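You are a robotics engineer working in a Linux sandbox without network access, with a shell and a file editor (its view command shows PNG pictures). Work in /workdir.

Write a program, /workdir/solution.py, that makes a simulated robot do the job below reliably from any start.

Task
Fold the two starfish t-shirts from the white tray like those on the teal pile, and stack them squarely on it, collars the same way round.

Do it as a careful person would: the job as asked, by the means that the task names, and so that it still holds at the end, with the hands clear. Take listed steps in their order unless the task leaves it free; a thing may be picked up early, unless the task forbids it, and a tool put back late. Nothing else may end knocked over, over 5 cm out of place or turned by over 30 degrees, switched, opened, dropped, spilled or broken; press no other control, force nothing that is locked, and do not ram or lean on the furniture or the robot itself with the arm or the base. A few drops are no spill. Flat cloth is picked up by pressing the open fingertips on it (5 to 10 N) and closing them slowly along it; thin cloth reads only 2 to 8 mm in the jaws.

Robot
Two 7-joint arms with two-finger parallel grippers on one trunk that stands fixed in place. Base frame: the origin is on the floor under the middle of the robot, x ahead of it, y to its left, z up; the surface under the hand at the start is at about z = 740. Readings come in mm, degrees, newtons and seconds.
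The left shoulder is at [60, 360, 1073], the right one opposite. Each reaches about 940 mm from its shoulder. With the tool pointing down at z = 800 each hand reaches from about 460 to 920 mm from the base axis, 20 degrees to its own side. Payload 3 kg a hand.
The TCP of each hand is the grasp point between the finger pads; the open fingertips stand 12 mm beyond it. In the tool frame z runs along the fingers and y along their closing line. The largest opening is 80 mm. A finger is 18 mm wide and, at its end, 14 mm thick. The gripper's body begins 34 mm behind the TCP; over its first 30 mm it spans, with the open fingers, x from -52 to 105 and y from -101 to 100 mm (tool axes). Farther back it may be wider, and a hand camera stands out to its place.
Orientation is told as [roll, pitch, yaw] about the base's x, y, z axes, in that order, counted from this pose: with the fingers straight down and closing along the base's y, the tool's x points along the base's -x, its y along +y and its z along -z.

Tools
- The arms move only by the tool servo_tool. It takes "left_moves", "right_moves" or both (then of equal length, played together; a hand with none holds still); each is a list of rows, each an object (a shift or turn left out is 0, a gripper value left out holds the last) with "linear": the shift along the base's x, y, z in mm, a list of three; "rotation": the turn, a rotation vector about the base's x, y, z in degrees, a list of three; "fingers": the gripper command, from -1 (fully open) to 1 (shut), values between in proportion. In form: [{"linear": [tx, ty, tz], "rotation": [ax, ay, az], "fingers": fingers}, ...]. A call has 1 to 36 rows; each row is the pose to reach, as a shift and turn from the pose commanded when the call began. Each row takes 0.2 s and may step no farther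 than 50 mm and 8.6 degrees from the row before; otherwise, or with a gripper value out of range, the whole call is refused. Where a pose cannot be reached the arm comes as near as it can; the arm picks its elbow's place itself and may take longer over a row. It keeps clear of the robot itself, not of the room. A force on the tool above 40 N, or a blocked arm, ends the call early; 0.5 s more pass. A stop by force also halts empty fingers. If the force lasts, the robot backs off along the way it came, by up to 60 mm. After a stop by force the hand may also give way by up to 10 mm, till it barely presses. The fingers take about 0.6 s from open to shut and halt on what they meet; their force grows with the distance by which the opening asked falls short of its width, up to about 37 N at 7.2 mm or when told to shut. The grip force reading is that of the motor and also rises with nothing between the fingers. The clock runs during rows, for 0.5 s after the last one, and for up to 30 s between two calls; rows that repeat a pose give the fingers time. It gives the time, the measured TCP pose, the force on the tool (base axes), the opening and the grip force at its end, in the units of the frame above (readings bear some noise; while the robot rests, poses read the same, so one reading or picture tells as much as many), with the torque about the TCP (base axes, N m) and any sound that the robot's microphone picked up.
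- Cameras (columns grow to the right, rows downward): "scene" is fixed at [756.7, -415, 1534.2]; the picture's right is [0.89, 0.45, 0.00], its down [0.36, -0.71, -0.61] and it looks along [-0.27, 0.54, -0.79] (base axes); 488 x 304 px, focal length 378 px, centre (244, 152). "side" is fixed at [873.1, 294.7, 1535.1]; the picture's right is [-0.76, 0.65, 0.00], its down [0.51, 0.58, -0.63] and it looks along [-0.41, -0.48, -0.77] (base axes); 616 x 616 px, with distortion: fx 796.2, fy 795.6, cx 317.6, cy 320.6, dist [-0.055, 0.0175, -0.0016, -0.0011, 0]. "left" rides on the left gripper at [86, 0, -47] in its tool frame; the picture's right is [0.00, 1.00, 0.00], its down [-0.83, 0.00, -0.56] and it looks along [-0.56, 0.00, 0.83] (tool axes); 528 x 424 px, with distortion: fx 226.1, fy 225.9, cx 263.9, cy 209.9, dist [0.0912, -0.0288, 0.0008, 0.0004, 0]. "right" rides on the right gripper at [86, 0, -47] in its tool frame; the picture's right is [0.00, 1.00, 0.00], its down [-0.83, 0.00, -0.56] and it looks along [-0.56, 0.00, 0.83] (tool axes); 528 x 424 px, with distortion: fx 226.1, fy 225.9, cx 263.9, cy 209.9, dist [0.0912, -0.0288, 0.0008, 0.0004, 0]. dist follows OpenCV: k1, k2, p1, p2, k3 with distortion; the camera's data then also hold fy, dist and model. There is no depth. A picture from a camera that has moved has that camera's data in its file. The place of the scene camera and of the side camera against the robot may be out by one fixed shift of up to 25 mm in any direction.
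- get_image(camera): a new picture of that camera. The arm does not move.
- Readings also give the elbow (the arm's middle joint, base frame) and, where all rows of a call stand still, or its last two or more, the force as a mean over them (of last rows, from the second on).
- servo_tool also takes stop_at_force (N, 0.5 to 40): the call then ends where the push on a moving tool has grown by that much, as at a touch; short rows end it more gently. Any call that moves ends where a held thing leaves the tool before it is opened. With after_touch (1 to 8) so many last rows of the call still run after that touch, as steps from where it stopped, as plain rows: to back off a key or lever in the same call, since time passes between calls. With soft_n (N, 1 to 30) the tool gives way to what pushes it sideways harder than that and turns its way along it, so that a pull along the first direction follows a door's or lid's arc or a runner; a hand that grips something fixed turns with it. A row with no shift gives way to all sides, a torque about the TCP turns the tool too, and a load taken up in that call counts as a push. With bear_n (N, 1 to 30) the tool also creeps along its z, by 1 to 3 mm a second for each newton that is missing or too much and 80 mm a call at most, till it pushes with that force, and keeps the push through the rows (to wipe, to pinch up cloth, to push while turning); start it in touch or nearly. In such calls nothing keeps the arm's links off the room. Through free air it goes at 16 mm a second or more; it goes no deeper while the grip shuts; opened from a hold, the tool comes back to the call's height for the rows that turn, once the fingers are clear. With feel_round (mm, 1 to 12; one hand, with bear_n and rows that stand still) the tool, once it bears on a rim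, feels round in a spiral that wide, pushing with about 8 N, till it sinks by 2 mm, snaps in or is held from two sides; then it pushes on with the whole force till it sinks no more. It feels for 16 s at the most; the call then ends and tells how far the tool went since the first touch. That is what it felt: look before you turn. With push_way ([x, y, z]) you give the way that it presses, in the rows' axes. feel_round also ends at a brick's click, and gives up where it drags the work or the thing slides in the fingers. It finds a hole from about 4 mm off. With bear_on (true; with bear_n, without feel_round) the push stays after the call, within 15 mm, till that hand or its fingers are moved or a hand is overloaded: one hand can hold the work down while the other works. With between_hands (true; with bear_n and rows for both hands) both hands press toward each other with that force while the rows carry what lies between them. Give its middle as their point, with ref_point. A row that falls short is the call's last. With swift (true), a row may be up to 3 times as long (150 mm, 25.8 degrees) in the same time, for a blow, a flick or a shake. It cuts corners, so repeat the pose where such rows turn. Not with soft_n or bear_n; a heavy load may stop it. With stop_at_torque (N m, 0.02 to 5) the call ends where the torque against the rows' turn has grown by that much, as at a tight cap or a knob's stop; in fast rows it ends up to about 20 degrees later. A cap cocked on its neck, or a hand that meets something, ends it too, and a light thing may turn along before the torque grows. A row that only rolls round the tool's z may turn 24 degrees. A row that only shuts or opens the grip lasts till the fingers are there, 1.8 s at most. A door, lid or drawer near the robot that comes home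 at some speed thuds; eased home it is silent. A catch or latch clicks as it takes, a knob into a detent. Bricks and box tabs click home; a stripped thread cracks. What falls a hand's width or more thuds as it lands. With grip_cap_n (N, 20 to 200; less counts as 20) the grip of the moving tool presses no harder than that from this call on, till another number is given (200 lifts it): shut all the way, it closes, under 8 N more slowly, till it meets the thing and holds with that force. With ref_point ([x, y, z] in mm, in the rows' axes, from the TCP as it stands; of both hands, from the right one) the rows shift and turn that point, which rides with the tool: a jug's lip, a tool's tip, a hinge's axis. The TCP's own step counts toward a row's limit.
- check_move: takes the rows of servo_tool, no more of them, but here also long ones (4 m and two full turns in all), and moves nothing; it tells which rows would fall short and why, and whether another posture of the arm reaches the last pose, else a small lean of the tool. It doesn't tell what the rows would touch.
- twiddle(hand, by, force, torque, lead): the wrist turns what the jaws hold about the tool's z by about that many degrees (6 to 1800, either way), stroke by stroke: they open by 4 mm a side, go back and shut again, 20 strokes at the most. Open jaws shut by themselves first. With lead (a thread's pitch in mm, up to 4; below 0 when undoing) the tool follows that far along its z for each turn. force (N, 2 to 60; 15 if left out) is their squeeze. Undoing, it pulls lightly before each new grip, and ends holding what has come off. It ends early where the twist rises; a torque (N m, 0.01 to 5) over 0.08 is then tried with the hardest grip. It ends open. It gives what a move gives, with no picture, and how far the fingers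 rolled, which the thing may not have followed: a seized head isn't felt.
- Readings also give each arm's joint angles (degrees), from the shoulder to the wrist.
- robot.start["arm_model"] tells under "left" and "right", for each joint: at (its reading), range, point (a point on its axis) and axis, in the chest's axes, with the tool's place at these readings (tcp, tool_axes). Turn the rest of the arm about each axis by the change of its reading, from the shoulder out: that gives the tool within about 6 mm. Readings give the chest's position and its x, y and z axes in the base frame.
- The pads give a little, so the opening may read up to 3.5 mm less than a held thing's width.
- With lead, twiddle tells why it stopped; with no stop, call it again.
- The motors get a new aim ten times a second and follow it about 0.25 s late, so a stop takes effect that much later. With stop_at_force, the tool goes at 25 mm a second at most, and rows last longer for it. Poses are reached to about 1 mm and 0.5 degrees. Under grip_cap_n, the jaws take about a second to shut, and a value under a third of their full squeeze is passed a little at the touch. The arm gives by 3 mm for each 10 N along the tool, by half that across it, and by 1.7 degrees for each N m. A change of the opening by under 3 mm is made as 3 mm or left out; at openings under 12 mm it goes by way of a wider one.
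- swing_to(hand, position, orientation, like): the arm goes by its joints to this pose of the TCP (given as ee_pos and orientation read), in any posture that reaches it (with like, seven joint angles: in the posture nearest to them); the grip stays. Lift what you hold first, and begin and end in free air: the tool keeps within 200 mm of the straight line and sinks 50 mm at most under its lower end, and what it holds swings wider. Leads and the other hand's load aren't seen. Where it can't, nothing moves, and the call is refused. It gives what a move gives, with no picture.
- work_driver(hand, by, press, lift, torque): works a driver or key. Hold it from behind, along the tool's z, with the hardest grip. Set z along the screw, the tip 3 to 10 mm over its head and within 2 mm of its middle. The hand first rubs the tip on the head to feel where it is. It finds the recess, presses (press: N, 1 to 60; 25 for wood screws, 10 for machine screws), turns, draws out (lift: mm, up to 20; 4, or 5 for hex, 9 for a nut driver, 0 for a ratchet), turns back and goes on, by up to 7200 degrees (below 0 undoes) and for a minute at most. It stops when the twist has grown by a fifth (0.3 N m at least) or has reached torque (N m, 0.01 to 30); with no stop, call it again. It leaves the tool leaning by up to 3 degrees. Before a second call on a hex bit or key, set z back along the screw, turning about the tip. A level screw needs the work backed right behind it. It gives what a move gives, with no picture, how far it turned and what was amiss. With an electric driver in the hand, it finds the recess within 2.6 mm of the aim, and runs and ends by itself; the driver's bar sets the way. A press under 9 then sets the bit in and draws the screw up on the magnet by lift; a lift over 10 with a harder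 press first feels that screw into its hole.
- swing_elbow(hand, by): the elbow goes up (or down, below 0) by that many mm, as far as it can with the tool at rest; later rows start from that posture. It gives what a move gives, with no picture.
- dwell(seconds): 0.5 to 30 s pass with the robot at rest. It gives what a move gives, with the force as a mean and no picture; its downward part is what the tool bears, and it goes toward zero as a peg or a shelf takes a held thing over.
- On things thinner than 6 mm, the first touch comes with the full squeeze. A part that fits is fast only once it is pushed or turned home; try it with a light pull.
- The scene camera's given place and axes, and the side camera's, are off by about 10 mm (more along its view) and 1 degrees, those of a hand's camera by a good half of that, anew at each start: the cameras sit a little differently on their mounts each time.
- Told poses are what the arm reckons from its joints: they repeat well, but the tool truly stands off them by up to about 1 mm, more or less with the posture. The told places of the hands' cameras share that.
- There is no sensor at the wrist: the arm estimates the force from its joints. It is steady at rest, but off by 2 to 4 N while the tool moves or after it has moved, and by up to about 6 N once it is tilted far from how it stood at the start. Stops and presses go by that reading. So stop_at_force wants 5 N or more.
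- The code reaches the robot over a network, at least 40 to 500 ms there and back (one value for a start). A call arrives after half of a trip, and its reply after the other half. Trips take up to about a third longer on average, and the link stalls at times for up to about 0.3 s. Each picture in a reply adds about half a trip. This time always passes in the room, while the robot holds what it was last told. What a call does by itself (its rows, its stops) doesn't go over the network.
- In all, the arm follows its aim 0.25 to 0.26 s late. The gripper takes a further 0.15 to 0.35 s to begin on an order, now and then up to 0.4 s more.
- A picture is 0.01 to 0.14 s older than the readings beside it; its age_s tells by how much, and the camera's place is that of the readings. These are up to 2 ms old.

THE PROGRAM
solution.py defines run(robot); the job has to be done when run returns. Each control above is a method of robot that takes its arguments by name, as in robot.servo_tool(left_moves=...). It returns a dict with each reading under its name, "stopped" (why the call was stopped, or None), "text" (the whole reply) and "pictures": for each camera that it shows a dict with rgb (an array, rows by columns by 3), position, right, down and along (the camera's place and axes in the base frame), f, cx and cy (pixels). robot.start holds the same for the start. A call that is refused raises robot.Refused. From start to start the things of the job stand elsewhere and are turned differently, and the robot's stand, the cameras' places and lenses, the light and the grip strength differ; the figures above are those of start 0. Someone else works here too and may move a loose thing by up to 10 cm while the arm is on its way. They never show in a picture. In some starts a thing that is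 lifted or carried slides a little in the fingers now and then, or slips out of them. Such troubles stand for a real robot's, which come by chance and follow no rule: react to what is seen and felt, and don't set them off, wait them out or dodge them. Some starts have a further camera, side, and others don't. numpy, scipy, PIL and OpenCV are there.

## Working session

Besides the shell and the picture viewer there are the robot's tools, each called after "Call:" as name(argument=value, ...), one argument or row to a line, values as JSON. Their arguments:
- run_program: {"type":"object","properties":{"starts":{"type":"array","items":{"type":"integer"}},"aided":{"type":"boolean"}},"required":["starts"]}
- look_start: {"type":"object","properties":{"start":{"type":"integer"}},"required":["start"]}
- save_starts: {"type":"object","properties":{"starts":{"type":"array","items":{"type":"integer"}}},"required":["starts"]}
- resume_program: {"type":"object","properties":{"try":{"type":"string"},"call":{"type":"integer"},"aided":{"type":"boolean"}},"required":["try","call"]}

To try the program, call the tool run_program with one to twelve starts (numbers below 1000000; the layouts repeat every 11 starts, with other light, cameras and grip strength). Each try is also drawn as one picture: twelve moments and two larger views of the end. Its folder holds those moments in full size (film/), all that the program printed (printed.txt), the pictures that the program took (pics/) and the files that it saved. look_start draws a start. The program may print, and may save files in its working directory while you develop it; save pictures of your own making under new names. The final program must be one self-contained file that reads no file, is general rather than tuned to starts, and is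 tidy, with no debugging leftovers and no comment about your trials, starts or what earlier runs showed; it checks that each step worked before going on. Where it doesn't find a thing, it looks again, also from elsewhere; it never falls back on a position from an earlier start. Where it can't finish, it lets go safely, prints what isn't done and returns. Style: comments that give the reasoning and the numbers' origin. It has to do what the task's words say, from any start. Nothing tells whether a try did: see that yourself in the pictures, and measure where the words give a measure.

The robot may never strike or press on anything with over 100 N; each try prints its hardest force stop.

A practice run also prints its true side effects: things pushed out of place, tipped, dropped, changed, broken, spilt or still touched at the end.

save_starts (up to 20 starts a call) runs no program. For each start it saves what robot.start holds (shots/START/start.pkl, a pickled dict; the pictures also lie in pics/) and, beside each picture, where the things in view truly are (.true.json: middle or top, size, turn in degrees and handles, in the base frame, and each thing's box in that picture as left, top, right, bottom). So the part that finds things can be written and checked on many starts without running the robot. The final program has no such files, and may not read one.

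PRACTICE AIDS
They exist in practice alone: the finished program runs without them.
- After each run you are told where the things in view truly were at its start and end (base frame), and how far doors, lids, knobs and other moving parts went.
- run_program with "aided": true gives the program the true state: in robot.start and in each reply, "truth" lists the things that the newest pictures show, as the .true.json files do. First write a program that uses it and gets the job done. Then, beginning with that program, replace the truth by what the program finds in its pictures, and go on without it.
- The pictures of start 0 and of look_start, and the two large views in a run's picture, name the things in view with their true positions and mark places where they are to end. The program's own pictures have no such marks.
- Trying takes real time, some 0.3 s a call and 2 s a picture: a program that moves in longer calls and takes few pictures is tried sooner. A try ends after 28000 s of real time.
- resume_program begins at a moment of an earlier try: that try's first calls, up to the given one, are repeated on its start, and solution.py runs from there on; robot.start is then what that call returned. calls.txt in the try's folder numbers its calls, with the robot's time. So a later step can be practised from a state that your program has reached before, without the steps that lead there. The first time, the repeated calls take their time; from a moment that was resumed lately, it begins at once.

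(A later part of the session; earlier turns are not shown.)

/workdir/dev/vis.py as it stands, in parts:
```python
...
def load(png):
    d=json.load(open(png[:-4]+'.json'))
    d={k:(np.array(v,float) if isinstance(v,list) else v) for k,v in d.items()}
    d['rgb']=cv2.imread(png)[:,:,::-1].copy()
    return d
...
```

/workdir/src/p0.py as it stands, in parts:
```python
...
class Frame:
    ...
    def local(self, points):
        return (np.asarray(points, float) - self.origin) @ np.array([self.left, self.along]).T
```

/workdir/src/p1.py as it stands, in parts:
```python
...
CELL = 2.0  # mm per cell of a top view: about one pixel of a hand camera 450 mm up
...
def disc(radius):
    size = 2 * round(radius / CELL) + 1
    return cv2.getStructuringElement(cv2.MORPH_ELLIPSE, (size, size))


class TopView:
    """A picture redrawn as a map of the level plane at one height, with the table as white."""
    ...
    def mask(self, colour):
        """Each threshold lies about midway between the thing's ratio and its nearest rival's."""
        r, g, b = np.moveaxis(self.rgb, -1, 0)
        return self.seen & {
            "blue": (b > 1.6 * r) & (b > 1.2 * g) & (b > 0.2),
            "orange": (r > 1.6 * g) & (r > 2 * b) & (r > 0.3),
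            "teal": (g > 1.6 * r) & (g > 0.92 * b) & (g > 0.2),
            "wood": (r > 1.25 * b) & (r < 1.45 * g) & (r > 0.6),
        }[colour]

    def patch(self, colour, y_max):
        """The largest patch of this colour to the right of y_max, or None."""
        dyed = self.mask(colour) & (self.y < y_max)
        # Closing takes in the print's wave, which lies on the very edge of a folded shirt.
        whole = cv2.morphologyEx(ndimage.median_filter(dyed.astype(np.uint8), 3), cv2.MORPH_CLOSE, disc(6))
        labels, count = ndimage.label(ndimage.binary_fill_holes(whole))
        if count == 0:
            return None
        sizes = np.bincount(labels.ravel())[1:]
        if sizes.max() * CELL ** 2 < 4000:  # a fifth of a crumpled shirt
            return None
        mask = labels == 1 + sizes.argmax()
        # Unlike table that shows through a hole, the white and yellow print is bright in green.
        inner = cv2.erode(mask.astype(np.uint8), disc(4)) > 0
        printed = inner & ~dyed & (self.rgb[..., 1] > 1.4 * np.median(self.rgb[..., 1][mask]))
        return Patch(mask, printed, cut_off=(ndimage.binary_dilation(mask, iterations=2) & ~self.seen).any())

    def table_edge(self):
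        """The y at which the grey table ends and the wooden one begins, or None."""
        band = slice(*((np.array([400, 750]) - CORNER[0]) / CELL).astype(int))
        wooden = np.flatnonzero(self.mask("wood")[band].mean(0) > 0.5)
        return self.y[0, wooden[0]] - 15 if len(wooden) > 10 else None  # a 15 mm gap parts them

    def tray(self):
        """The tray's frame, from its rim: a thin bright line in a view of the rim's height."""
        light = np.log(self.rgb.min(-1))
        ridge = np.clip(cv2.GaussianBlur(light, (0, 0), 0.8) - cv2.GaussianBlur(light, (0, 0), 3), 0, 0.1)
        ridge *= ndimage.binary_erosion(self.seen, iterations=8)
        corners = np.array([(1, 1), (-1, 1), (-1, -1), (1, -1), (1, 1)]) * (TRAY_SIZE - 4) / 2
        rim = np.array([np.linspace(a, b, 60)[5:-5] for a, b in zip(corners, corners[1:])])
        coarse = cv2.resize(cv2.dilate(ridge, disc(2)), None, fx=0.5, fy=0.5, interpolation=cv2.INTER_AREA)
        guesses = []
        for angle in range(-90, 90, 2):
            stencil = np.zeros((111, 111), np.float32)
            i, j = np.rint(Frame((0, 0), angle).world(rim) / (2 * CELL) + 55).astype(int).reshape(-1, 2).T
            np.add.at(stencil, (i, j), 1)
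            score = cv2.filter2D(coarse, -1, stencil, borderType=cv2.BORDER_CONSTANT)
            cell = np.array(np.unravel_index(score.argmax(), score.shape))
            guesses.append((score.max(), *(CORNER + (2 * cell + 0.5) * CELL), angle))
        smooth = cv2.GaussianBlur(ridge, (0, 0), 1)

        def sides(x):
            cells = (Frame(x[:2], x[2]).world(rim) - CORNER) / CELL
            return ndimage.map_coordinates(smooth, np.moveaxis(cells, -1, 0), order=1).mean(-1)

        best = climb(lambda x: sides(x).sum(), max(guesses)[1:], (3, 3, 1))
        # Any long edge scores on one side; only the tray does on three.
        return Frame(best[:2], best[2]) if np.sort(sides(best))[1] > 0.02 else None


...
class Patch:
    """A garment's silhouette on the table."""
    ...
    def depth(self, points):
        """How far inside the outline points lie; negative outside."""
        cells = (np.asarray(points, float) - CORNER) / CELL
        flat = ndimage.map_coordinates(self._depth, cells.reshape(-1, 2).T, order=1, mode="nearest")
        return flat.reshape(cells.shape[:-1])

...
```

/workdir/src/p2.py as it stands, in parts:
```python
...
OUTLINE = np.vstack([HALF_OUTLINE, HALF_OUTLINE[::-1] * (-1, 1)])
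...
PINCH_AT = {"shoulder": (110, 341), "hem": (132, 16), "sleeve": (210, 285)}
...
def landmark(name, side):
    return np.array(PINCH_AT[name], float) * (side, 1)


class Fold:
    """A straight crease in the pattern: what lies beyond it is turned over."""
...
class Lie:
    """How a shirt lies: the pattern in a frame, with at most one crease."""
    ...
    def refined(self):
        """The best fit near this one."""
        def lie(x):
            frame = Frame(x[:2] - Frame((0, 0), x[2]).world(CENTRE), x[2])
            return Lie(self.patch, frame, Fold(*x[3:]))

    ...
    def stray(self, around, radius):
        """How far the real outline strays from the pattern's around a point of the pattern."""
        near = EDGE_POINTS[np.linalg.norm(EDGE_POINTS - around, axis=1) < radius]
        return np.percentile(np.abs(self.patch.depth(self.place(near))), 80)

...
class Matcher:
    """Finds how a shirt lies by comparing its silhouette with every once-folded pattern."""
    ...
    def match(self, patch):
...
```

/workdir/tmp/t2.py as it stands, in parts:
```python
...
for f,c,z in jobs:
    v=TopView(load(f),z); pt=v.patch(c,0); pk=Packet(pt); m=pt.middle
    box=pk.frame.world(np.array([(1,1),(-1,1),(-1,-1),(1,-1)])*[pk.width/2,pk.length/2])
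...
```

View /workdir/start0/pics/000_scene.png

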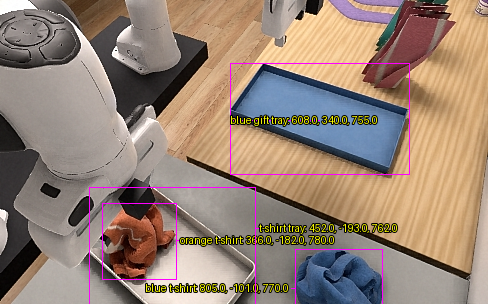

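```bash
cd /workdir; python3 tmp/t2.py; cat runs/017_start5/printed.txt | cut -c1-260 | tail -22; cat tmp/t1.py
```

```text
runs/005_start0/pics/002_right.png [ 481. -885.] 15.6 179 187 0.957 3
runs/005_start2/pics/002_right.png [ 407. -960.] 5.6 177 179 0.793 2
runs/005_start5/pics/002_right.png [ 459. -839.] -3.8 175 182 0.964 3
runs/005_start6/pics/002_right.png [ 398. -762.] -7.0 172 184 0.785 2
runs/005_start8/pics/002_right.png [ 430. -967.] 9.0 184 188 0.953 4
runs/005_start9/pics/002_right.png [ 455. -738.] 22.6 166 181 0.958 4
runs/014_start5/pics/123_right.png [ 398. -189.] 179.1 176 191 0.931 0
runs/017_start5/pics/139_right.png [ 462. -836.] 0.6 172 189 0.949 0
runs/015_start5/pics/134_right.png [ 448. -851.] -1.4 149 201 0.891 8
runs/016_start5/pics/135_right.png [ 480. -842.] -0.9 160 200 0.915 5
close      n=7 t=251.8 dt=3.0 real=30 | r [494.8, -192.4, 757.1] err=11 F=[-1.8, -0.2, 6.5] gap=3.6 
drag       n=32 t=256.6 dt=4.8 real=57 | r [691.8, -784.3, 762.1] err=125 F=[-1.2, 1.0, 1.6] gap=3.6 
     >> ['right hand out of reach, approached as far as the arm can: row 18 (row 18: the arm is stretched; short by 13.0 mm and 0.0 degrees)']
   T blue t-shirt [651.0, -716.0, 752.0] [[588.0, -660.0, 749.0], [646.0, -628.0, 749.0], [601.0, -724.0, 753.0], [675.0, -663.0, 749.0]] [606.0, -625.0, 746.0] 0.27 778.0
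   T {'name': 'folded teal t-shirt', 'centre': [458.0, -840.0, 750.0], 'size': [180.0, 199.0, 20.0], 'yaw': -95.0, 'tilt': 0, 'foot_top_z': [737.0, 762.0]}
   T {'name': 'folded teal t-shirt', 'centre': [456.0, -842.0, 770.0], 'size': [180.0, 199.0, 20.0], 'yaw': -94.0, 'tilt': 0, 'foot_top_z': [760.0, 781.0]}
   T blue t-shirt [651.0, -716.0, 752.0] [[588.0, -660.0, 749.0], [646.0, -628.0, 749.0], [601.0, -724.0, 753.0], [675.0, -663.0, 749.0]] [606.0, -625.0, 746.0] 0.27 777.0
   T {'name': 'folded teal t-shirt', 'centre': [458.0, -840.0, 750.0], 'size': [180.0, 199.0, 20.0], 'yaw': -95.0, 'tilt': 0, 'foot_top_z': [737.0, 762.0]}
   T {'name': 'folded teal t-shirt', 'centre': [456.0, -842.0, 770.0], 'size': [180.0, 199.0, 20.0], 'yaw': -94.0, 'tilt': 0, 'foot_top_z': [760.0, 781.0]}
climb      n=19 t=262.2 dt=5.6 real=57 | r [371.9, -836.2, 804.1] err=1 F=[-1.4, 1.1, -0.1] gap=3.6 
   T blue t-shirt [455.0, -833.0, 793.0] [[537.0, -806.0, 790.0], [538.0, -865.0, 789.0], [470.0, -777.0, 797.0], [491.0, -879.0, 790.0]] [551.0, -842.0, 785.0] 0.27 816.0
   T {'name': 'folded teal t-shirt', 'centre': [456.0, -842.0, 770.0], 'size': [180.0, 199.0, 20.0], 'yaw': -94.0, 'tilt': 0, 'foot_top_z': [760.0, 781.0]}
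   T {'name': 'folded teal t-shirt', 'centre': [458.0, -840.0, 750.0], 'size': [180.0, 199.0, 20.0], 'yaw': -95.0, 'tilt': 0, 'foot_top_z': [737.0, 762.0]}
let go     n=3 t=264.2 dt=2.0 real=17 | r [342.1, -834.0, 862.2] err=2 F=[-0.4, 2.8, -1.5] gap=44.6 
look       n=13 t=267.6 dt=3.4 real=4 | r [518.7, -841.6, 995.9] err=2 F=[-1.9, 1.9, 0.0] gap=79.6 
   T blue t-shirt [456.0, -833.0, 793.0] [[537.0, -806.0, 790.0], [538.0, -865.0, 789.0], [471.0, -776.0, 796.0], [492.0, -879.0, 790.0]] [551.0, -842.0, 786.0] 0.27 816.0
   T {'name': 'folded teal t-shirt', 'centre': [456.0, -842.0, 770.0], 'size': [180.0, 199.0, 20.0], 'yaw': -94.0, 'tilt': 0, 'foot_top_z': [760.0, 781.0]}
   T {'name': 'folded teal t-shirt', 'centre': [458.0, -840.0, 750.0], 'size': [180.0, 199.0, 20.0], 'yaw': -95.0, 'tilt': 0, 'foot_top_z': [737.0, 762.0]}
look       n=12 t=271.0 dt=3.4 real=4 | r [457.4, -734.2, 868.3] err=1 F=[0.1, 2.9, 1.7] gap=79.6 
   T blue t-shirt [456.0, -833.0, 793.0] [[537.0, -806.0, 790.0], [538.0, -865.0, 789.0], [471.0, -776.0, 796.0], [492.0, -879.0, 790.0]] [551.0, -842.0, 786.0] 0.27 816.0
   T {'name': 'folded teal t-shirt', 'centre': [456.0, -842.0, 770.0], 'size': [180.0, 199.0, 20.0], 'yaw': -94.0, 'tilt': 0, 'foot_top_z': [760.0, 781.0]}
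   T {'name': 'folded teal t-shirt', 'centre': [458.0, -840.0, 750.0], 'size': [180.0, 199.0, 20.0], 'yaw': -95.0, 'tilt': 0, 'foot_top_z': [737.0, 762.0]}
import sys, glob, json, time; sys.path.insert(0,'dev')
from vis import load
exec(''.join(open(f).read() for f in ('src/p0.py','src/p1.py','src/p2.py','dev/dbg.py')))
for k in range(11):
    T={o['name']:o for o in json.load(open(f'shots/{k}/pics/000_scene.true.json'))['things']}
    fs=[x for x in sorted(glob.glob(f'runs/005_start{k}/pics/*right.png')) if '/000_' not in x]
    p0,p1=load(fs[0]),load(fs[1]); t=time.time()
    v=TopView(p1,TABLE); e=v.table_edge(); tr=TopView(p1,TRAY_RIM).tray(); dt=time.time()-t
    v=TopView(p1,790); b=v.patch('blue',e+100); o=v.patch('orange',e+100)
    pk=Packet(TopView(p0,775).patch('teal',e))
    print(k,'edge',e,T['blue gift tray']['centre'][1]-290,'tray',None if tr is None else ((tr.origin-T['t-shirt tray']['centre'][:2]).round(1),round(wrap(tr.angle-T['t-shirt tray']['yaw']-90,180),1)),
      'blue',(b.middle-T['blue t-shirt']['centre'][:2]).round(),b.area,'or',(o.middle-T['orange t-shirt']['centre'][:2]).round(),o.area,'pile',pk.frame.origin.round(),round(pk.frame.angle),round(pk.width),round(pk.length),round(pk.fill,2),round(pk.overhang),f'{dt:.1f}s')
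t=time.time(); M=Matcher(); print('matcher',time.time()-t,M.shapes.shape)
ims=[]
for f in ['runs/006_start0/pics/041_right.png','runs/006_start5/pics/042_right.png','runs/006_start2/pics/042_right.png']+[x for x in sorted(glob.glob('runs/00[789]*/pics/*right.png'))+sorted(glob.glob('runs/00[34]*/pics/*right.png')) if '/000_' not in x]:
    p=load(f)
    if p['position'][2]<1150 or p['along'][2]>-0.9: continue
    v=TopView(p,745); pt=v.patch('blue',150)
    if pt is None: continue
    t=time.time(); lie=M.match(pt); print(f,round(lie.overlap,3),round(time.time()-t,1),lie.frame.origin.round(),round(lie.frame.angle),round(lie.fold.angle),round(lie.fold.offset))
    ims.append(dbg_draw(v,pt,lie,box=(220,860,-520,160),text=f[5:8]+f[-13:-10]))
while len(ims)%5: ims.append(ims[0]*0)
cv2.imwrite('tmp/a.png',np.vstack([np.hstack(ims[i:i+5]) for i in range(0,len(ims),5)]))
```

View /workdir/tmp/a.png

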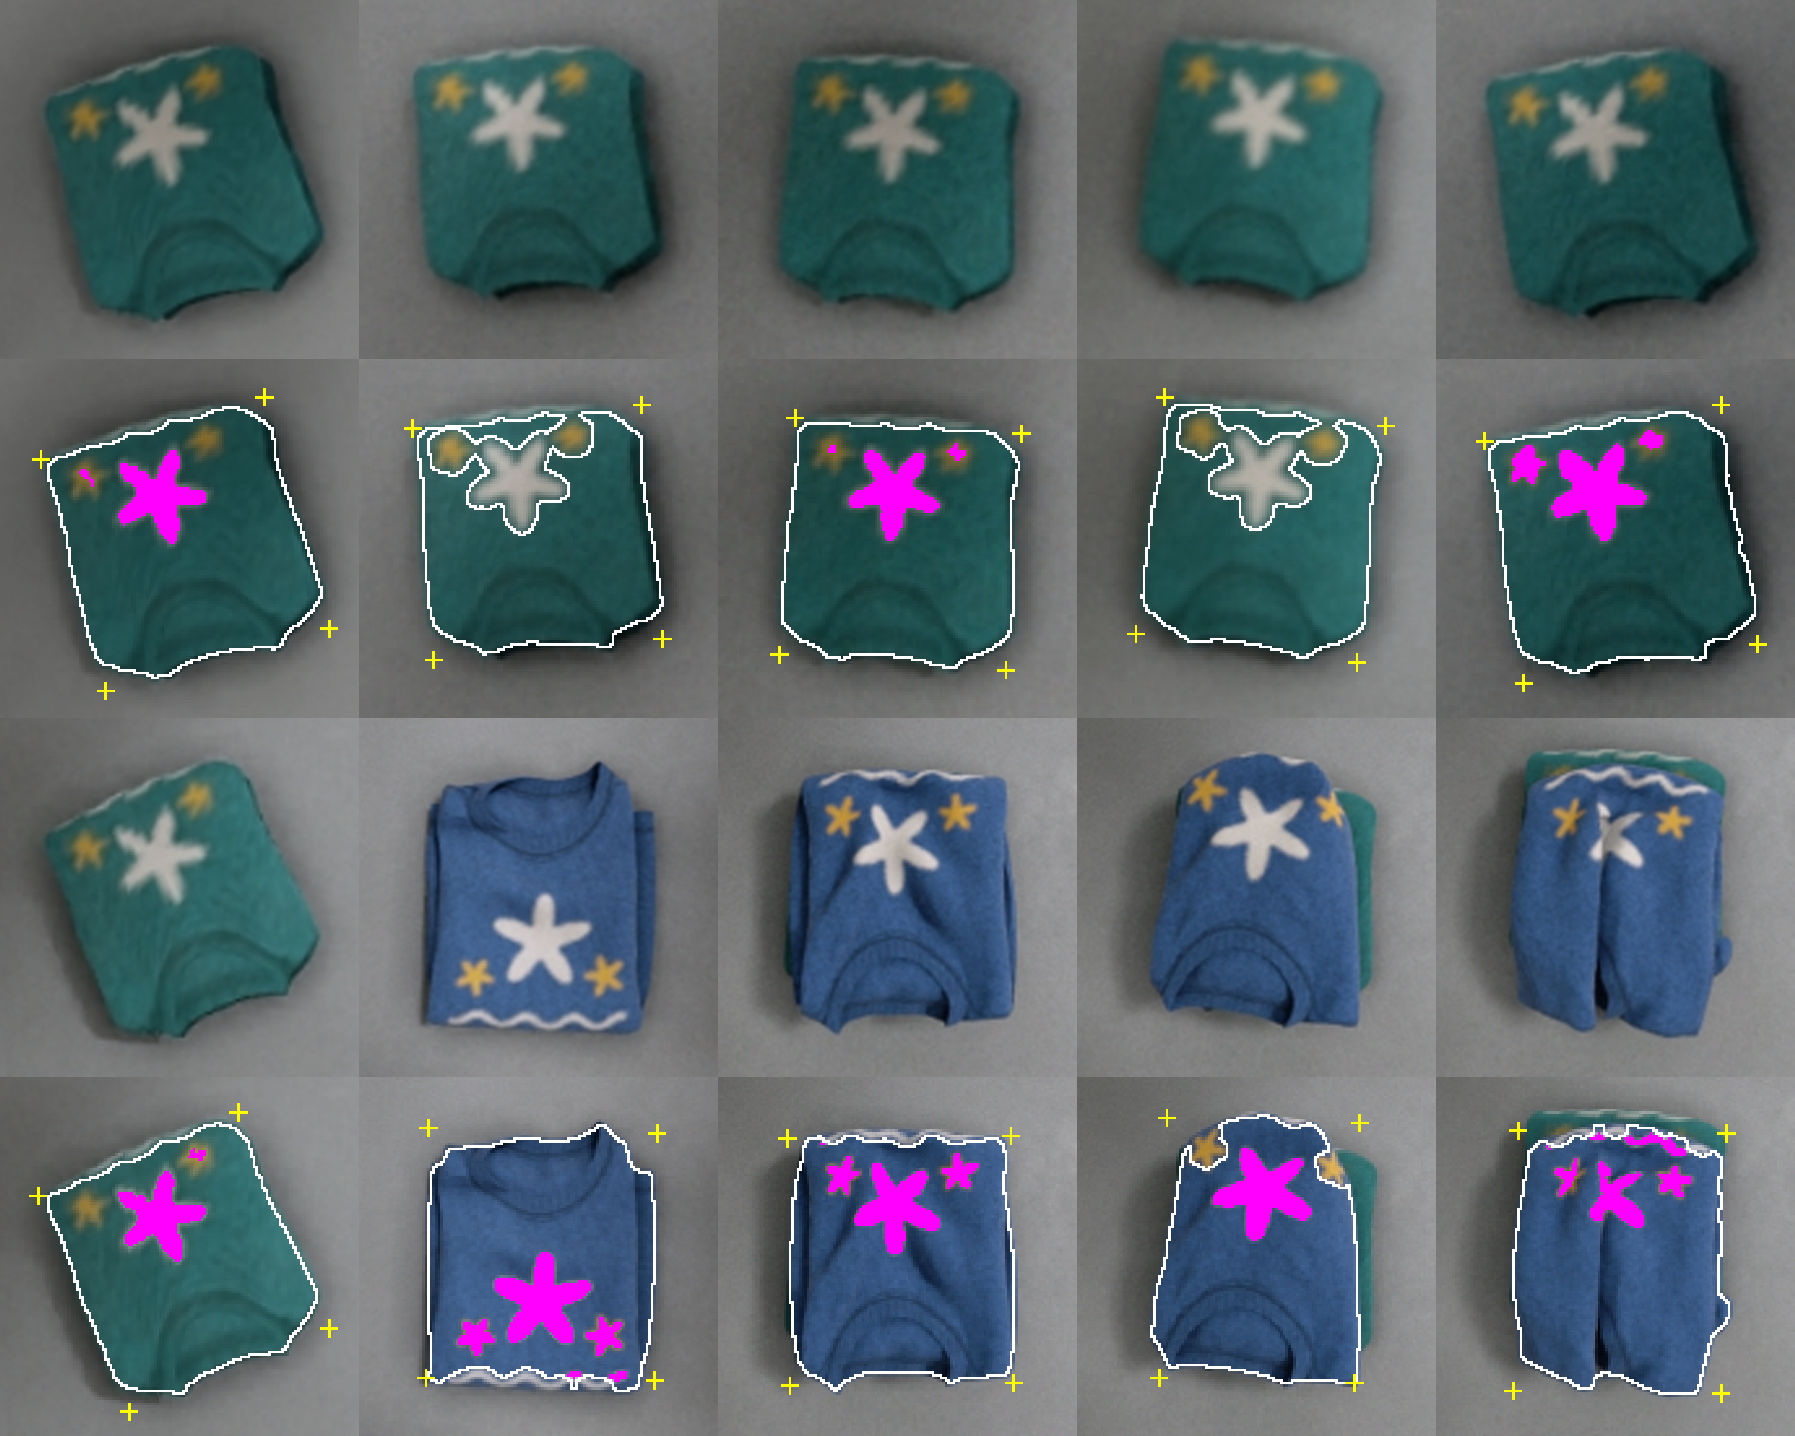

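```bash
cd /workdir; python3 - <<'E'
import re
s=open('src/p1.py').read()
s=s.replace('''"blue": (b > 1.6 * r) & (b > 1.2 * g) & (b > 0.2),''','''"blue": (b > 1.45 * r) & (b > 1.2 * g) & (b > 0.2),''')
s=s.replace('''"teal": (g > 1.6 * r) & (g > 0.92 * b) & (g > 0.2),''','''"teal": (g > 1.4 * r) & (g > 0.92 * b) & (g > 0.2),''')
old=s[s.index('    def patch(self, colour, y_max):'):s.index('    def table_edge')]
new='''    def patch(self, colour, y_max, convex=False):
        """The largest patch of this colour to the right of y_max, or None.

        A folded shirt is taken as convex, since its print reaches to its very edge.
        """
        dyed = self.mask(colour) & (self.y < y_max)
        whole = cv2.morphologyEx(ndimage.median_filter(dyed.astype(np.uint8), 3), cv2.MORPH_CLOSE, disc(6))
        labels, count = ndimage.label(ndimage.binary_fill_holes(whole))
        sizes = np.bincount(labels.ravel(), minlength=2)[1:]
        if sizes.max() * CELL ** 2 < 4000:  # a fifth of a crumpled shirt
            return None
        mask = (labels == 1 + sizes.argmax()).astype(np.uint8)
        if convex:
            cv2.fillConvexPoly(mask, cv2.convexHull(cv2.findNonZero(mask)), 1)
        inner, mask = cv2.erode(mask, disc(12 if convex else 4)) > 0, mask > 0
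        # Unlike table that shows through a hole, the white and yellow print is bright in green.
        printed = inner & ~dyed & (self.rgb[..., 1] > 1.4 * np.median(self.rgb[..., 1][mask]))
        return Patch(mask, printed, cut_off=(ndimage.binary_dilation(mask, iterations=2) & ~self.seen).any())

'''
s=s.replace(old,new)
s=s.replace('''    def tray(self):
        """The tray's frame, from its rim: a thin bright line in a view of the rim's height."""''','''    def tray(self, y_max):
        """The tray's frame or None, from its rim: a thin bright line in a view of the rim's height."""''')
s=s.replace("ridge *= ndimage.binary_erosion(self.seen, iterations=8)","ridge *= ndimage.binary_erosion(self.seen, iterations=8) & (self.y < y_max)")
open('src/p1.py','w').write(s)
s=open('tmp/t2.py').read().replace("v.patch(c,0)","v.patch(c,0,True)"); open('tmp/t2.py','w').write(s)
s=open('tmp/t1.py').read().replace(".tray()",".tray(e+100)").replace("patch('teal',e)","patch('teal',e,True)"); open('tmp/t1.py','w').write(s)
E
python3 tmp/t2.py; cp tmp/a.png tmp/b.png; python3 tmp/t1.py; ls runs/009_start5/pics
```

```text
runs/005_start0/pics/002_right.png [ 481. -885.] 15.9 185 194 0.941 1
runs/005_start2/pics/002_right.png [ 406. -960.] 5.5 183 185 0.946 0
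runs/005_start5/pics/002_right.png [ 459. -839.] -3.8 180 189 0.952 1
runs/005_start6/pics/002_right.png [ 399. -762.] -6.5 177 190 0.949 1
runs/005_start8/pics/002_right.png [ 431. -966.] 9.6 192 195 0.94 0
runs/005_start9/pics/002_right.png [ 456. -738.] 23.3 173 189 0.944 1
runs/014_start5/pics/123_right.png [ 401. -189.] 179.2 176 201 0.945 0
runs/017_start5/pics/139_right.png [ 462. -835.] 0.8 174 196 0.959 0
runs/015_start5/pics/134_right.png [ 447. -851.] -2.3 150 203 0.938 6
runs/016_start5/pics/135_right.png [ 480. -840.] -0.4 168 206 0.907 0
0 edge 49.0 50.0 tray (array([4.2, 0.7]), np.float64(0.3)) blue [-3. -3.] 20824.0 or [ 7. -1.] 18100.0 pile [ 481. -885.] 16 185 194 0.94 1 0.5s
1 edge -9.0 0.0 tray (array([-7.,  0.]), np.float64(-1.1)) blue [-21. -12.] 19472.0 or [ 1. -1.] 17644.0 pile [ 405. -924.] 17 181 191 0.94 0 0.5s
2 edge -51.0 -50.0 tray (array([-0.1,  8. ]), np.float64(-0.6)) blue [-15.  -2.] 19544.0 or [10. 10.] 16096.0 pile [ 406. -960.] 6 183 185 0.95 0 0.5s
3 edge -45.0 -50.0 tray (array([-9.5, 10.7]), np.float64(0.2)) blue [-23.   3.] 19524.0 or [-2. 11.] 17256.0 pile [ 438. -937.] -33 183 185 0.94 0 0.5s
4 edge 153.0 150.0 tray (array([-4.1,  7.7]), np.float64(-0.6)) blue [-14.  -9.] 19696.0 or [5. 5.] 18756.0 pile [ 471. -767.] -15 176 188 0.94 1 0.5s
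5 edge 53.0 50.0 tray (array([0.8, 2.8]), np.float64(-0.3)) blue [-4. -2.] 20624.0 or [8. 3.] 17468.0 pile [ 459. -839.] -4 180 189 0.95 1 0.5s
6 edge 149.0 150.0 tray (array([-10.6,   2.9]), np.float64(0.4)) blue [-22. -17.] 17668.0 or [-6.  0.] 19300.0 pile [ 399. -762.] -6 177 190 0.95 1 0.5s
7 edge 53.0 50.0 tray (array([-9. ,  7.8]), np.float64(-0.0)) blue [-19.   5.] 19752.0 or [-1.  6.] 17708.0 pile [ 438. -852.] 24 180 191 0.94 1 0.5s
8 edge -57.0 -50.0 tray (array([-13.8,  -7.8]), np.float64(0.6)) blue [-10.  -9.] 20792.0 or [-1. -6.] 18384.0 pile [ 431. -966.] 10 192 195 0.94 0 0.5s
9 edge 131.0 150.0 tray (array([  1.2, -10.6]), np.float64(-0.4)) blue [-14. -40.] 15032.0 or [ 12. -16.] 18216.0 pile [ 456. -738.] 23 173 189 0.94 1 0.5s
10 edge -7.0 0.0 tray (array([-2. , -3.1]), np.float64(0.4)) blue [-15.  -7.] 19520.0 or [ 9. -5.] 17024.0 pile [ 468. -888.] 17 180 187 0.94 1 0.5s
matcher 0.13259077072143555 (889, 3600)
runs/006_start0/pics/041_right.png 0.868 0.4 [769.  -9.] -109 343 22
runs/006_start5/pics/042_right.png 0.932 0.5 [735.  -8.] -101 353 21
runs/006_start2/pics/042_right.png 0.588 0.4 [ 802. -688.] 176 0 -2
runs/007_start5/pics/043_right.png 0.936 0.5 [733.  -6.] -100 352 20
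runs/007_start5/pics/056_right.png 0.961 0.6 [586.  -3.] -101 0 172
runs/008_start5/pics/058_right.png 0.958 0.5 [584.  -1.] -100 1 171
runs/008_start5/pics/074_right.png 0.963 0.6 [ 324. -127.] -19 182 181
runs/008_start5/pics/092_right.png 0.947 0.4 [ 319. -125.] -16 3 78
runs/009_start5/pics/075_right.png 0.963 0.6 [ 324. -127.] -19 182 183
runs/009_start5/pics/088_right.png 0.966 0.5 [ 321. -183.] -1 0 400
runs/009_start5/pics/098_right.png 0.959 0.5 [ 321. -176.] -1 4 79
runs/009_start5/pics/108_right.png 0.857 0.5 [ 705. -138.] 177 182 13
runs/004_start0/pics/021_right.png 0.103 0.4 [560. -35.] -30 180 0
075_right.json
075_right.png
083_side.json
083_side.png
088_right.json
088_right.png
098_right.json
098_right.png
108_right.json
108_right.png
112_side.json
112_side.png
115_side.json
115_side.png
119_right.json
119_right.png
123_right.json
123_right.png
125_side.json
125_side.png
126_right.json
126_right.png
128_right.json
128_right.png
130_right.json
130_right.png
134_right.json
134_right.png
136_right.json
136_right.png
```

View /workdir/tmp/a.png

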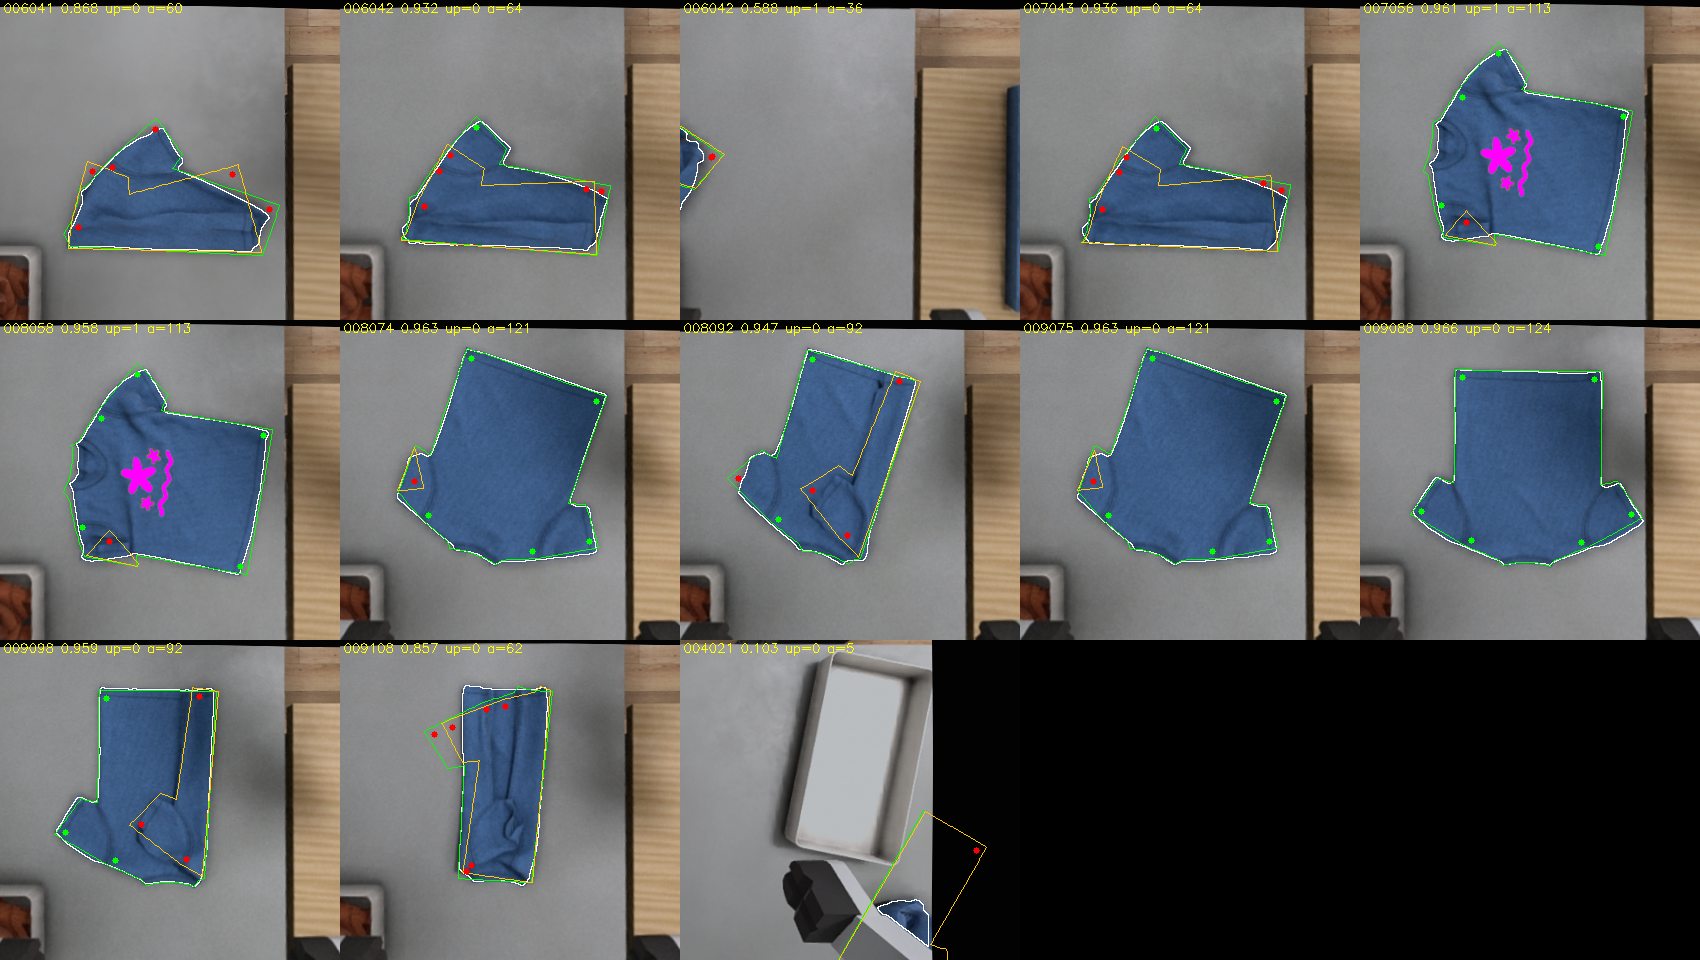

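```bash
cd /workdir; cat > tmp/t3.py <<'E'
import sys, glob, json, time; sys.path.insert(0,'dev')
from vis import load
exec(''.join(open(f).read() for f in ('src/p0.py','src/p1.py','src/p2.py','dev/dbg.py')))
M=Matcher()
im=np.full((900,1100,3),255,np.uint8)
px=lambda P:np.rint(np.array([550,850])+np.asarray(P)*[2,-2]).astype(np.int32)
for f,c in (('runs/009_start5/pics/088_right.png',(255,0,0)),('runs/009_start5/pics/075_right.png',(0,160,0))):
    pt=TopView(load(f),745).patch('blue',150); lie=M.match(pt)
    e=lie.frame.local(pt.points[pt.depth(pt.points)<1.5])
    for s in (1,-1):
        for p in px(e*[s,1]): cv2.circle(im,tuple(p),1,c,-1)
    fl=Lie(pt,lie.frame,Fold()).refined(); print(lie.overlap,fl.overlap,[round(fl.stray(landmark(n,s),42),1) for n in PINCH_AT for s in (1,-1)])
cv2.polylines(im,[px(OUTLINE)],True,(0,0,255),1)
for x in range(-250,251,50): cv2.line(im,tuple(px((x,-20))),tuple(px((x,420))),(220,220,220),1); cv2.putText(im,str(x),tuple(px((x,-20))),0,.4,(0,0,0))
for y in range(0,401,50): cv2.line(im,tuple(px((-260,y))),tuple(px((260,y))),(220,220,220),1); cv2.putText(im,str(y),tuple(px((-274,y))),0,.4,(0,0,0))
cv2.imwrite('tmp/a.png',im[:,:])
E
python3 tmp/t3.py
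```

```text
0.9662109375 0.96640625 [np.float32(6.8), np.float32(5.7), np.float32(3.2), np.float32(2.4), np.float32(12.0), np.float32(4.8)]
0.9630585898709036 0.9501855831217034 [np.float32(1.4), np.float32(1.4), np.float32(6.4), np.float32(6.6), np.float32(6.0), np.float32(35.0)]
```

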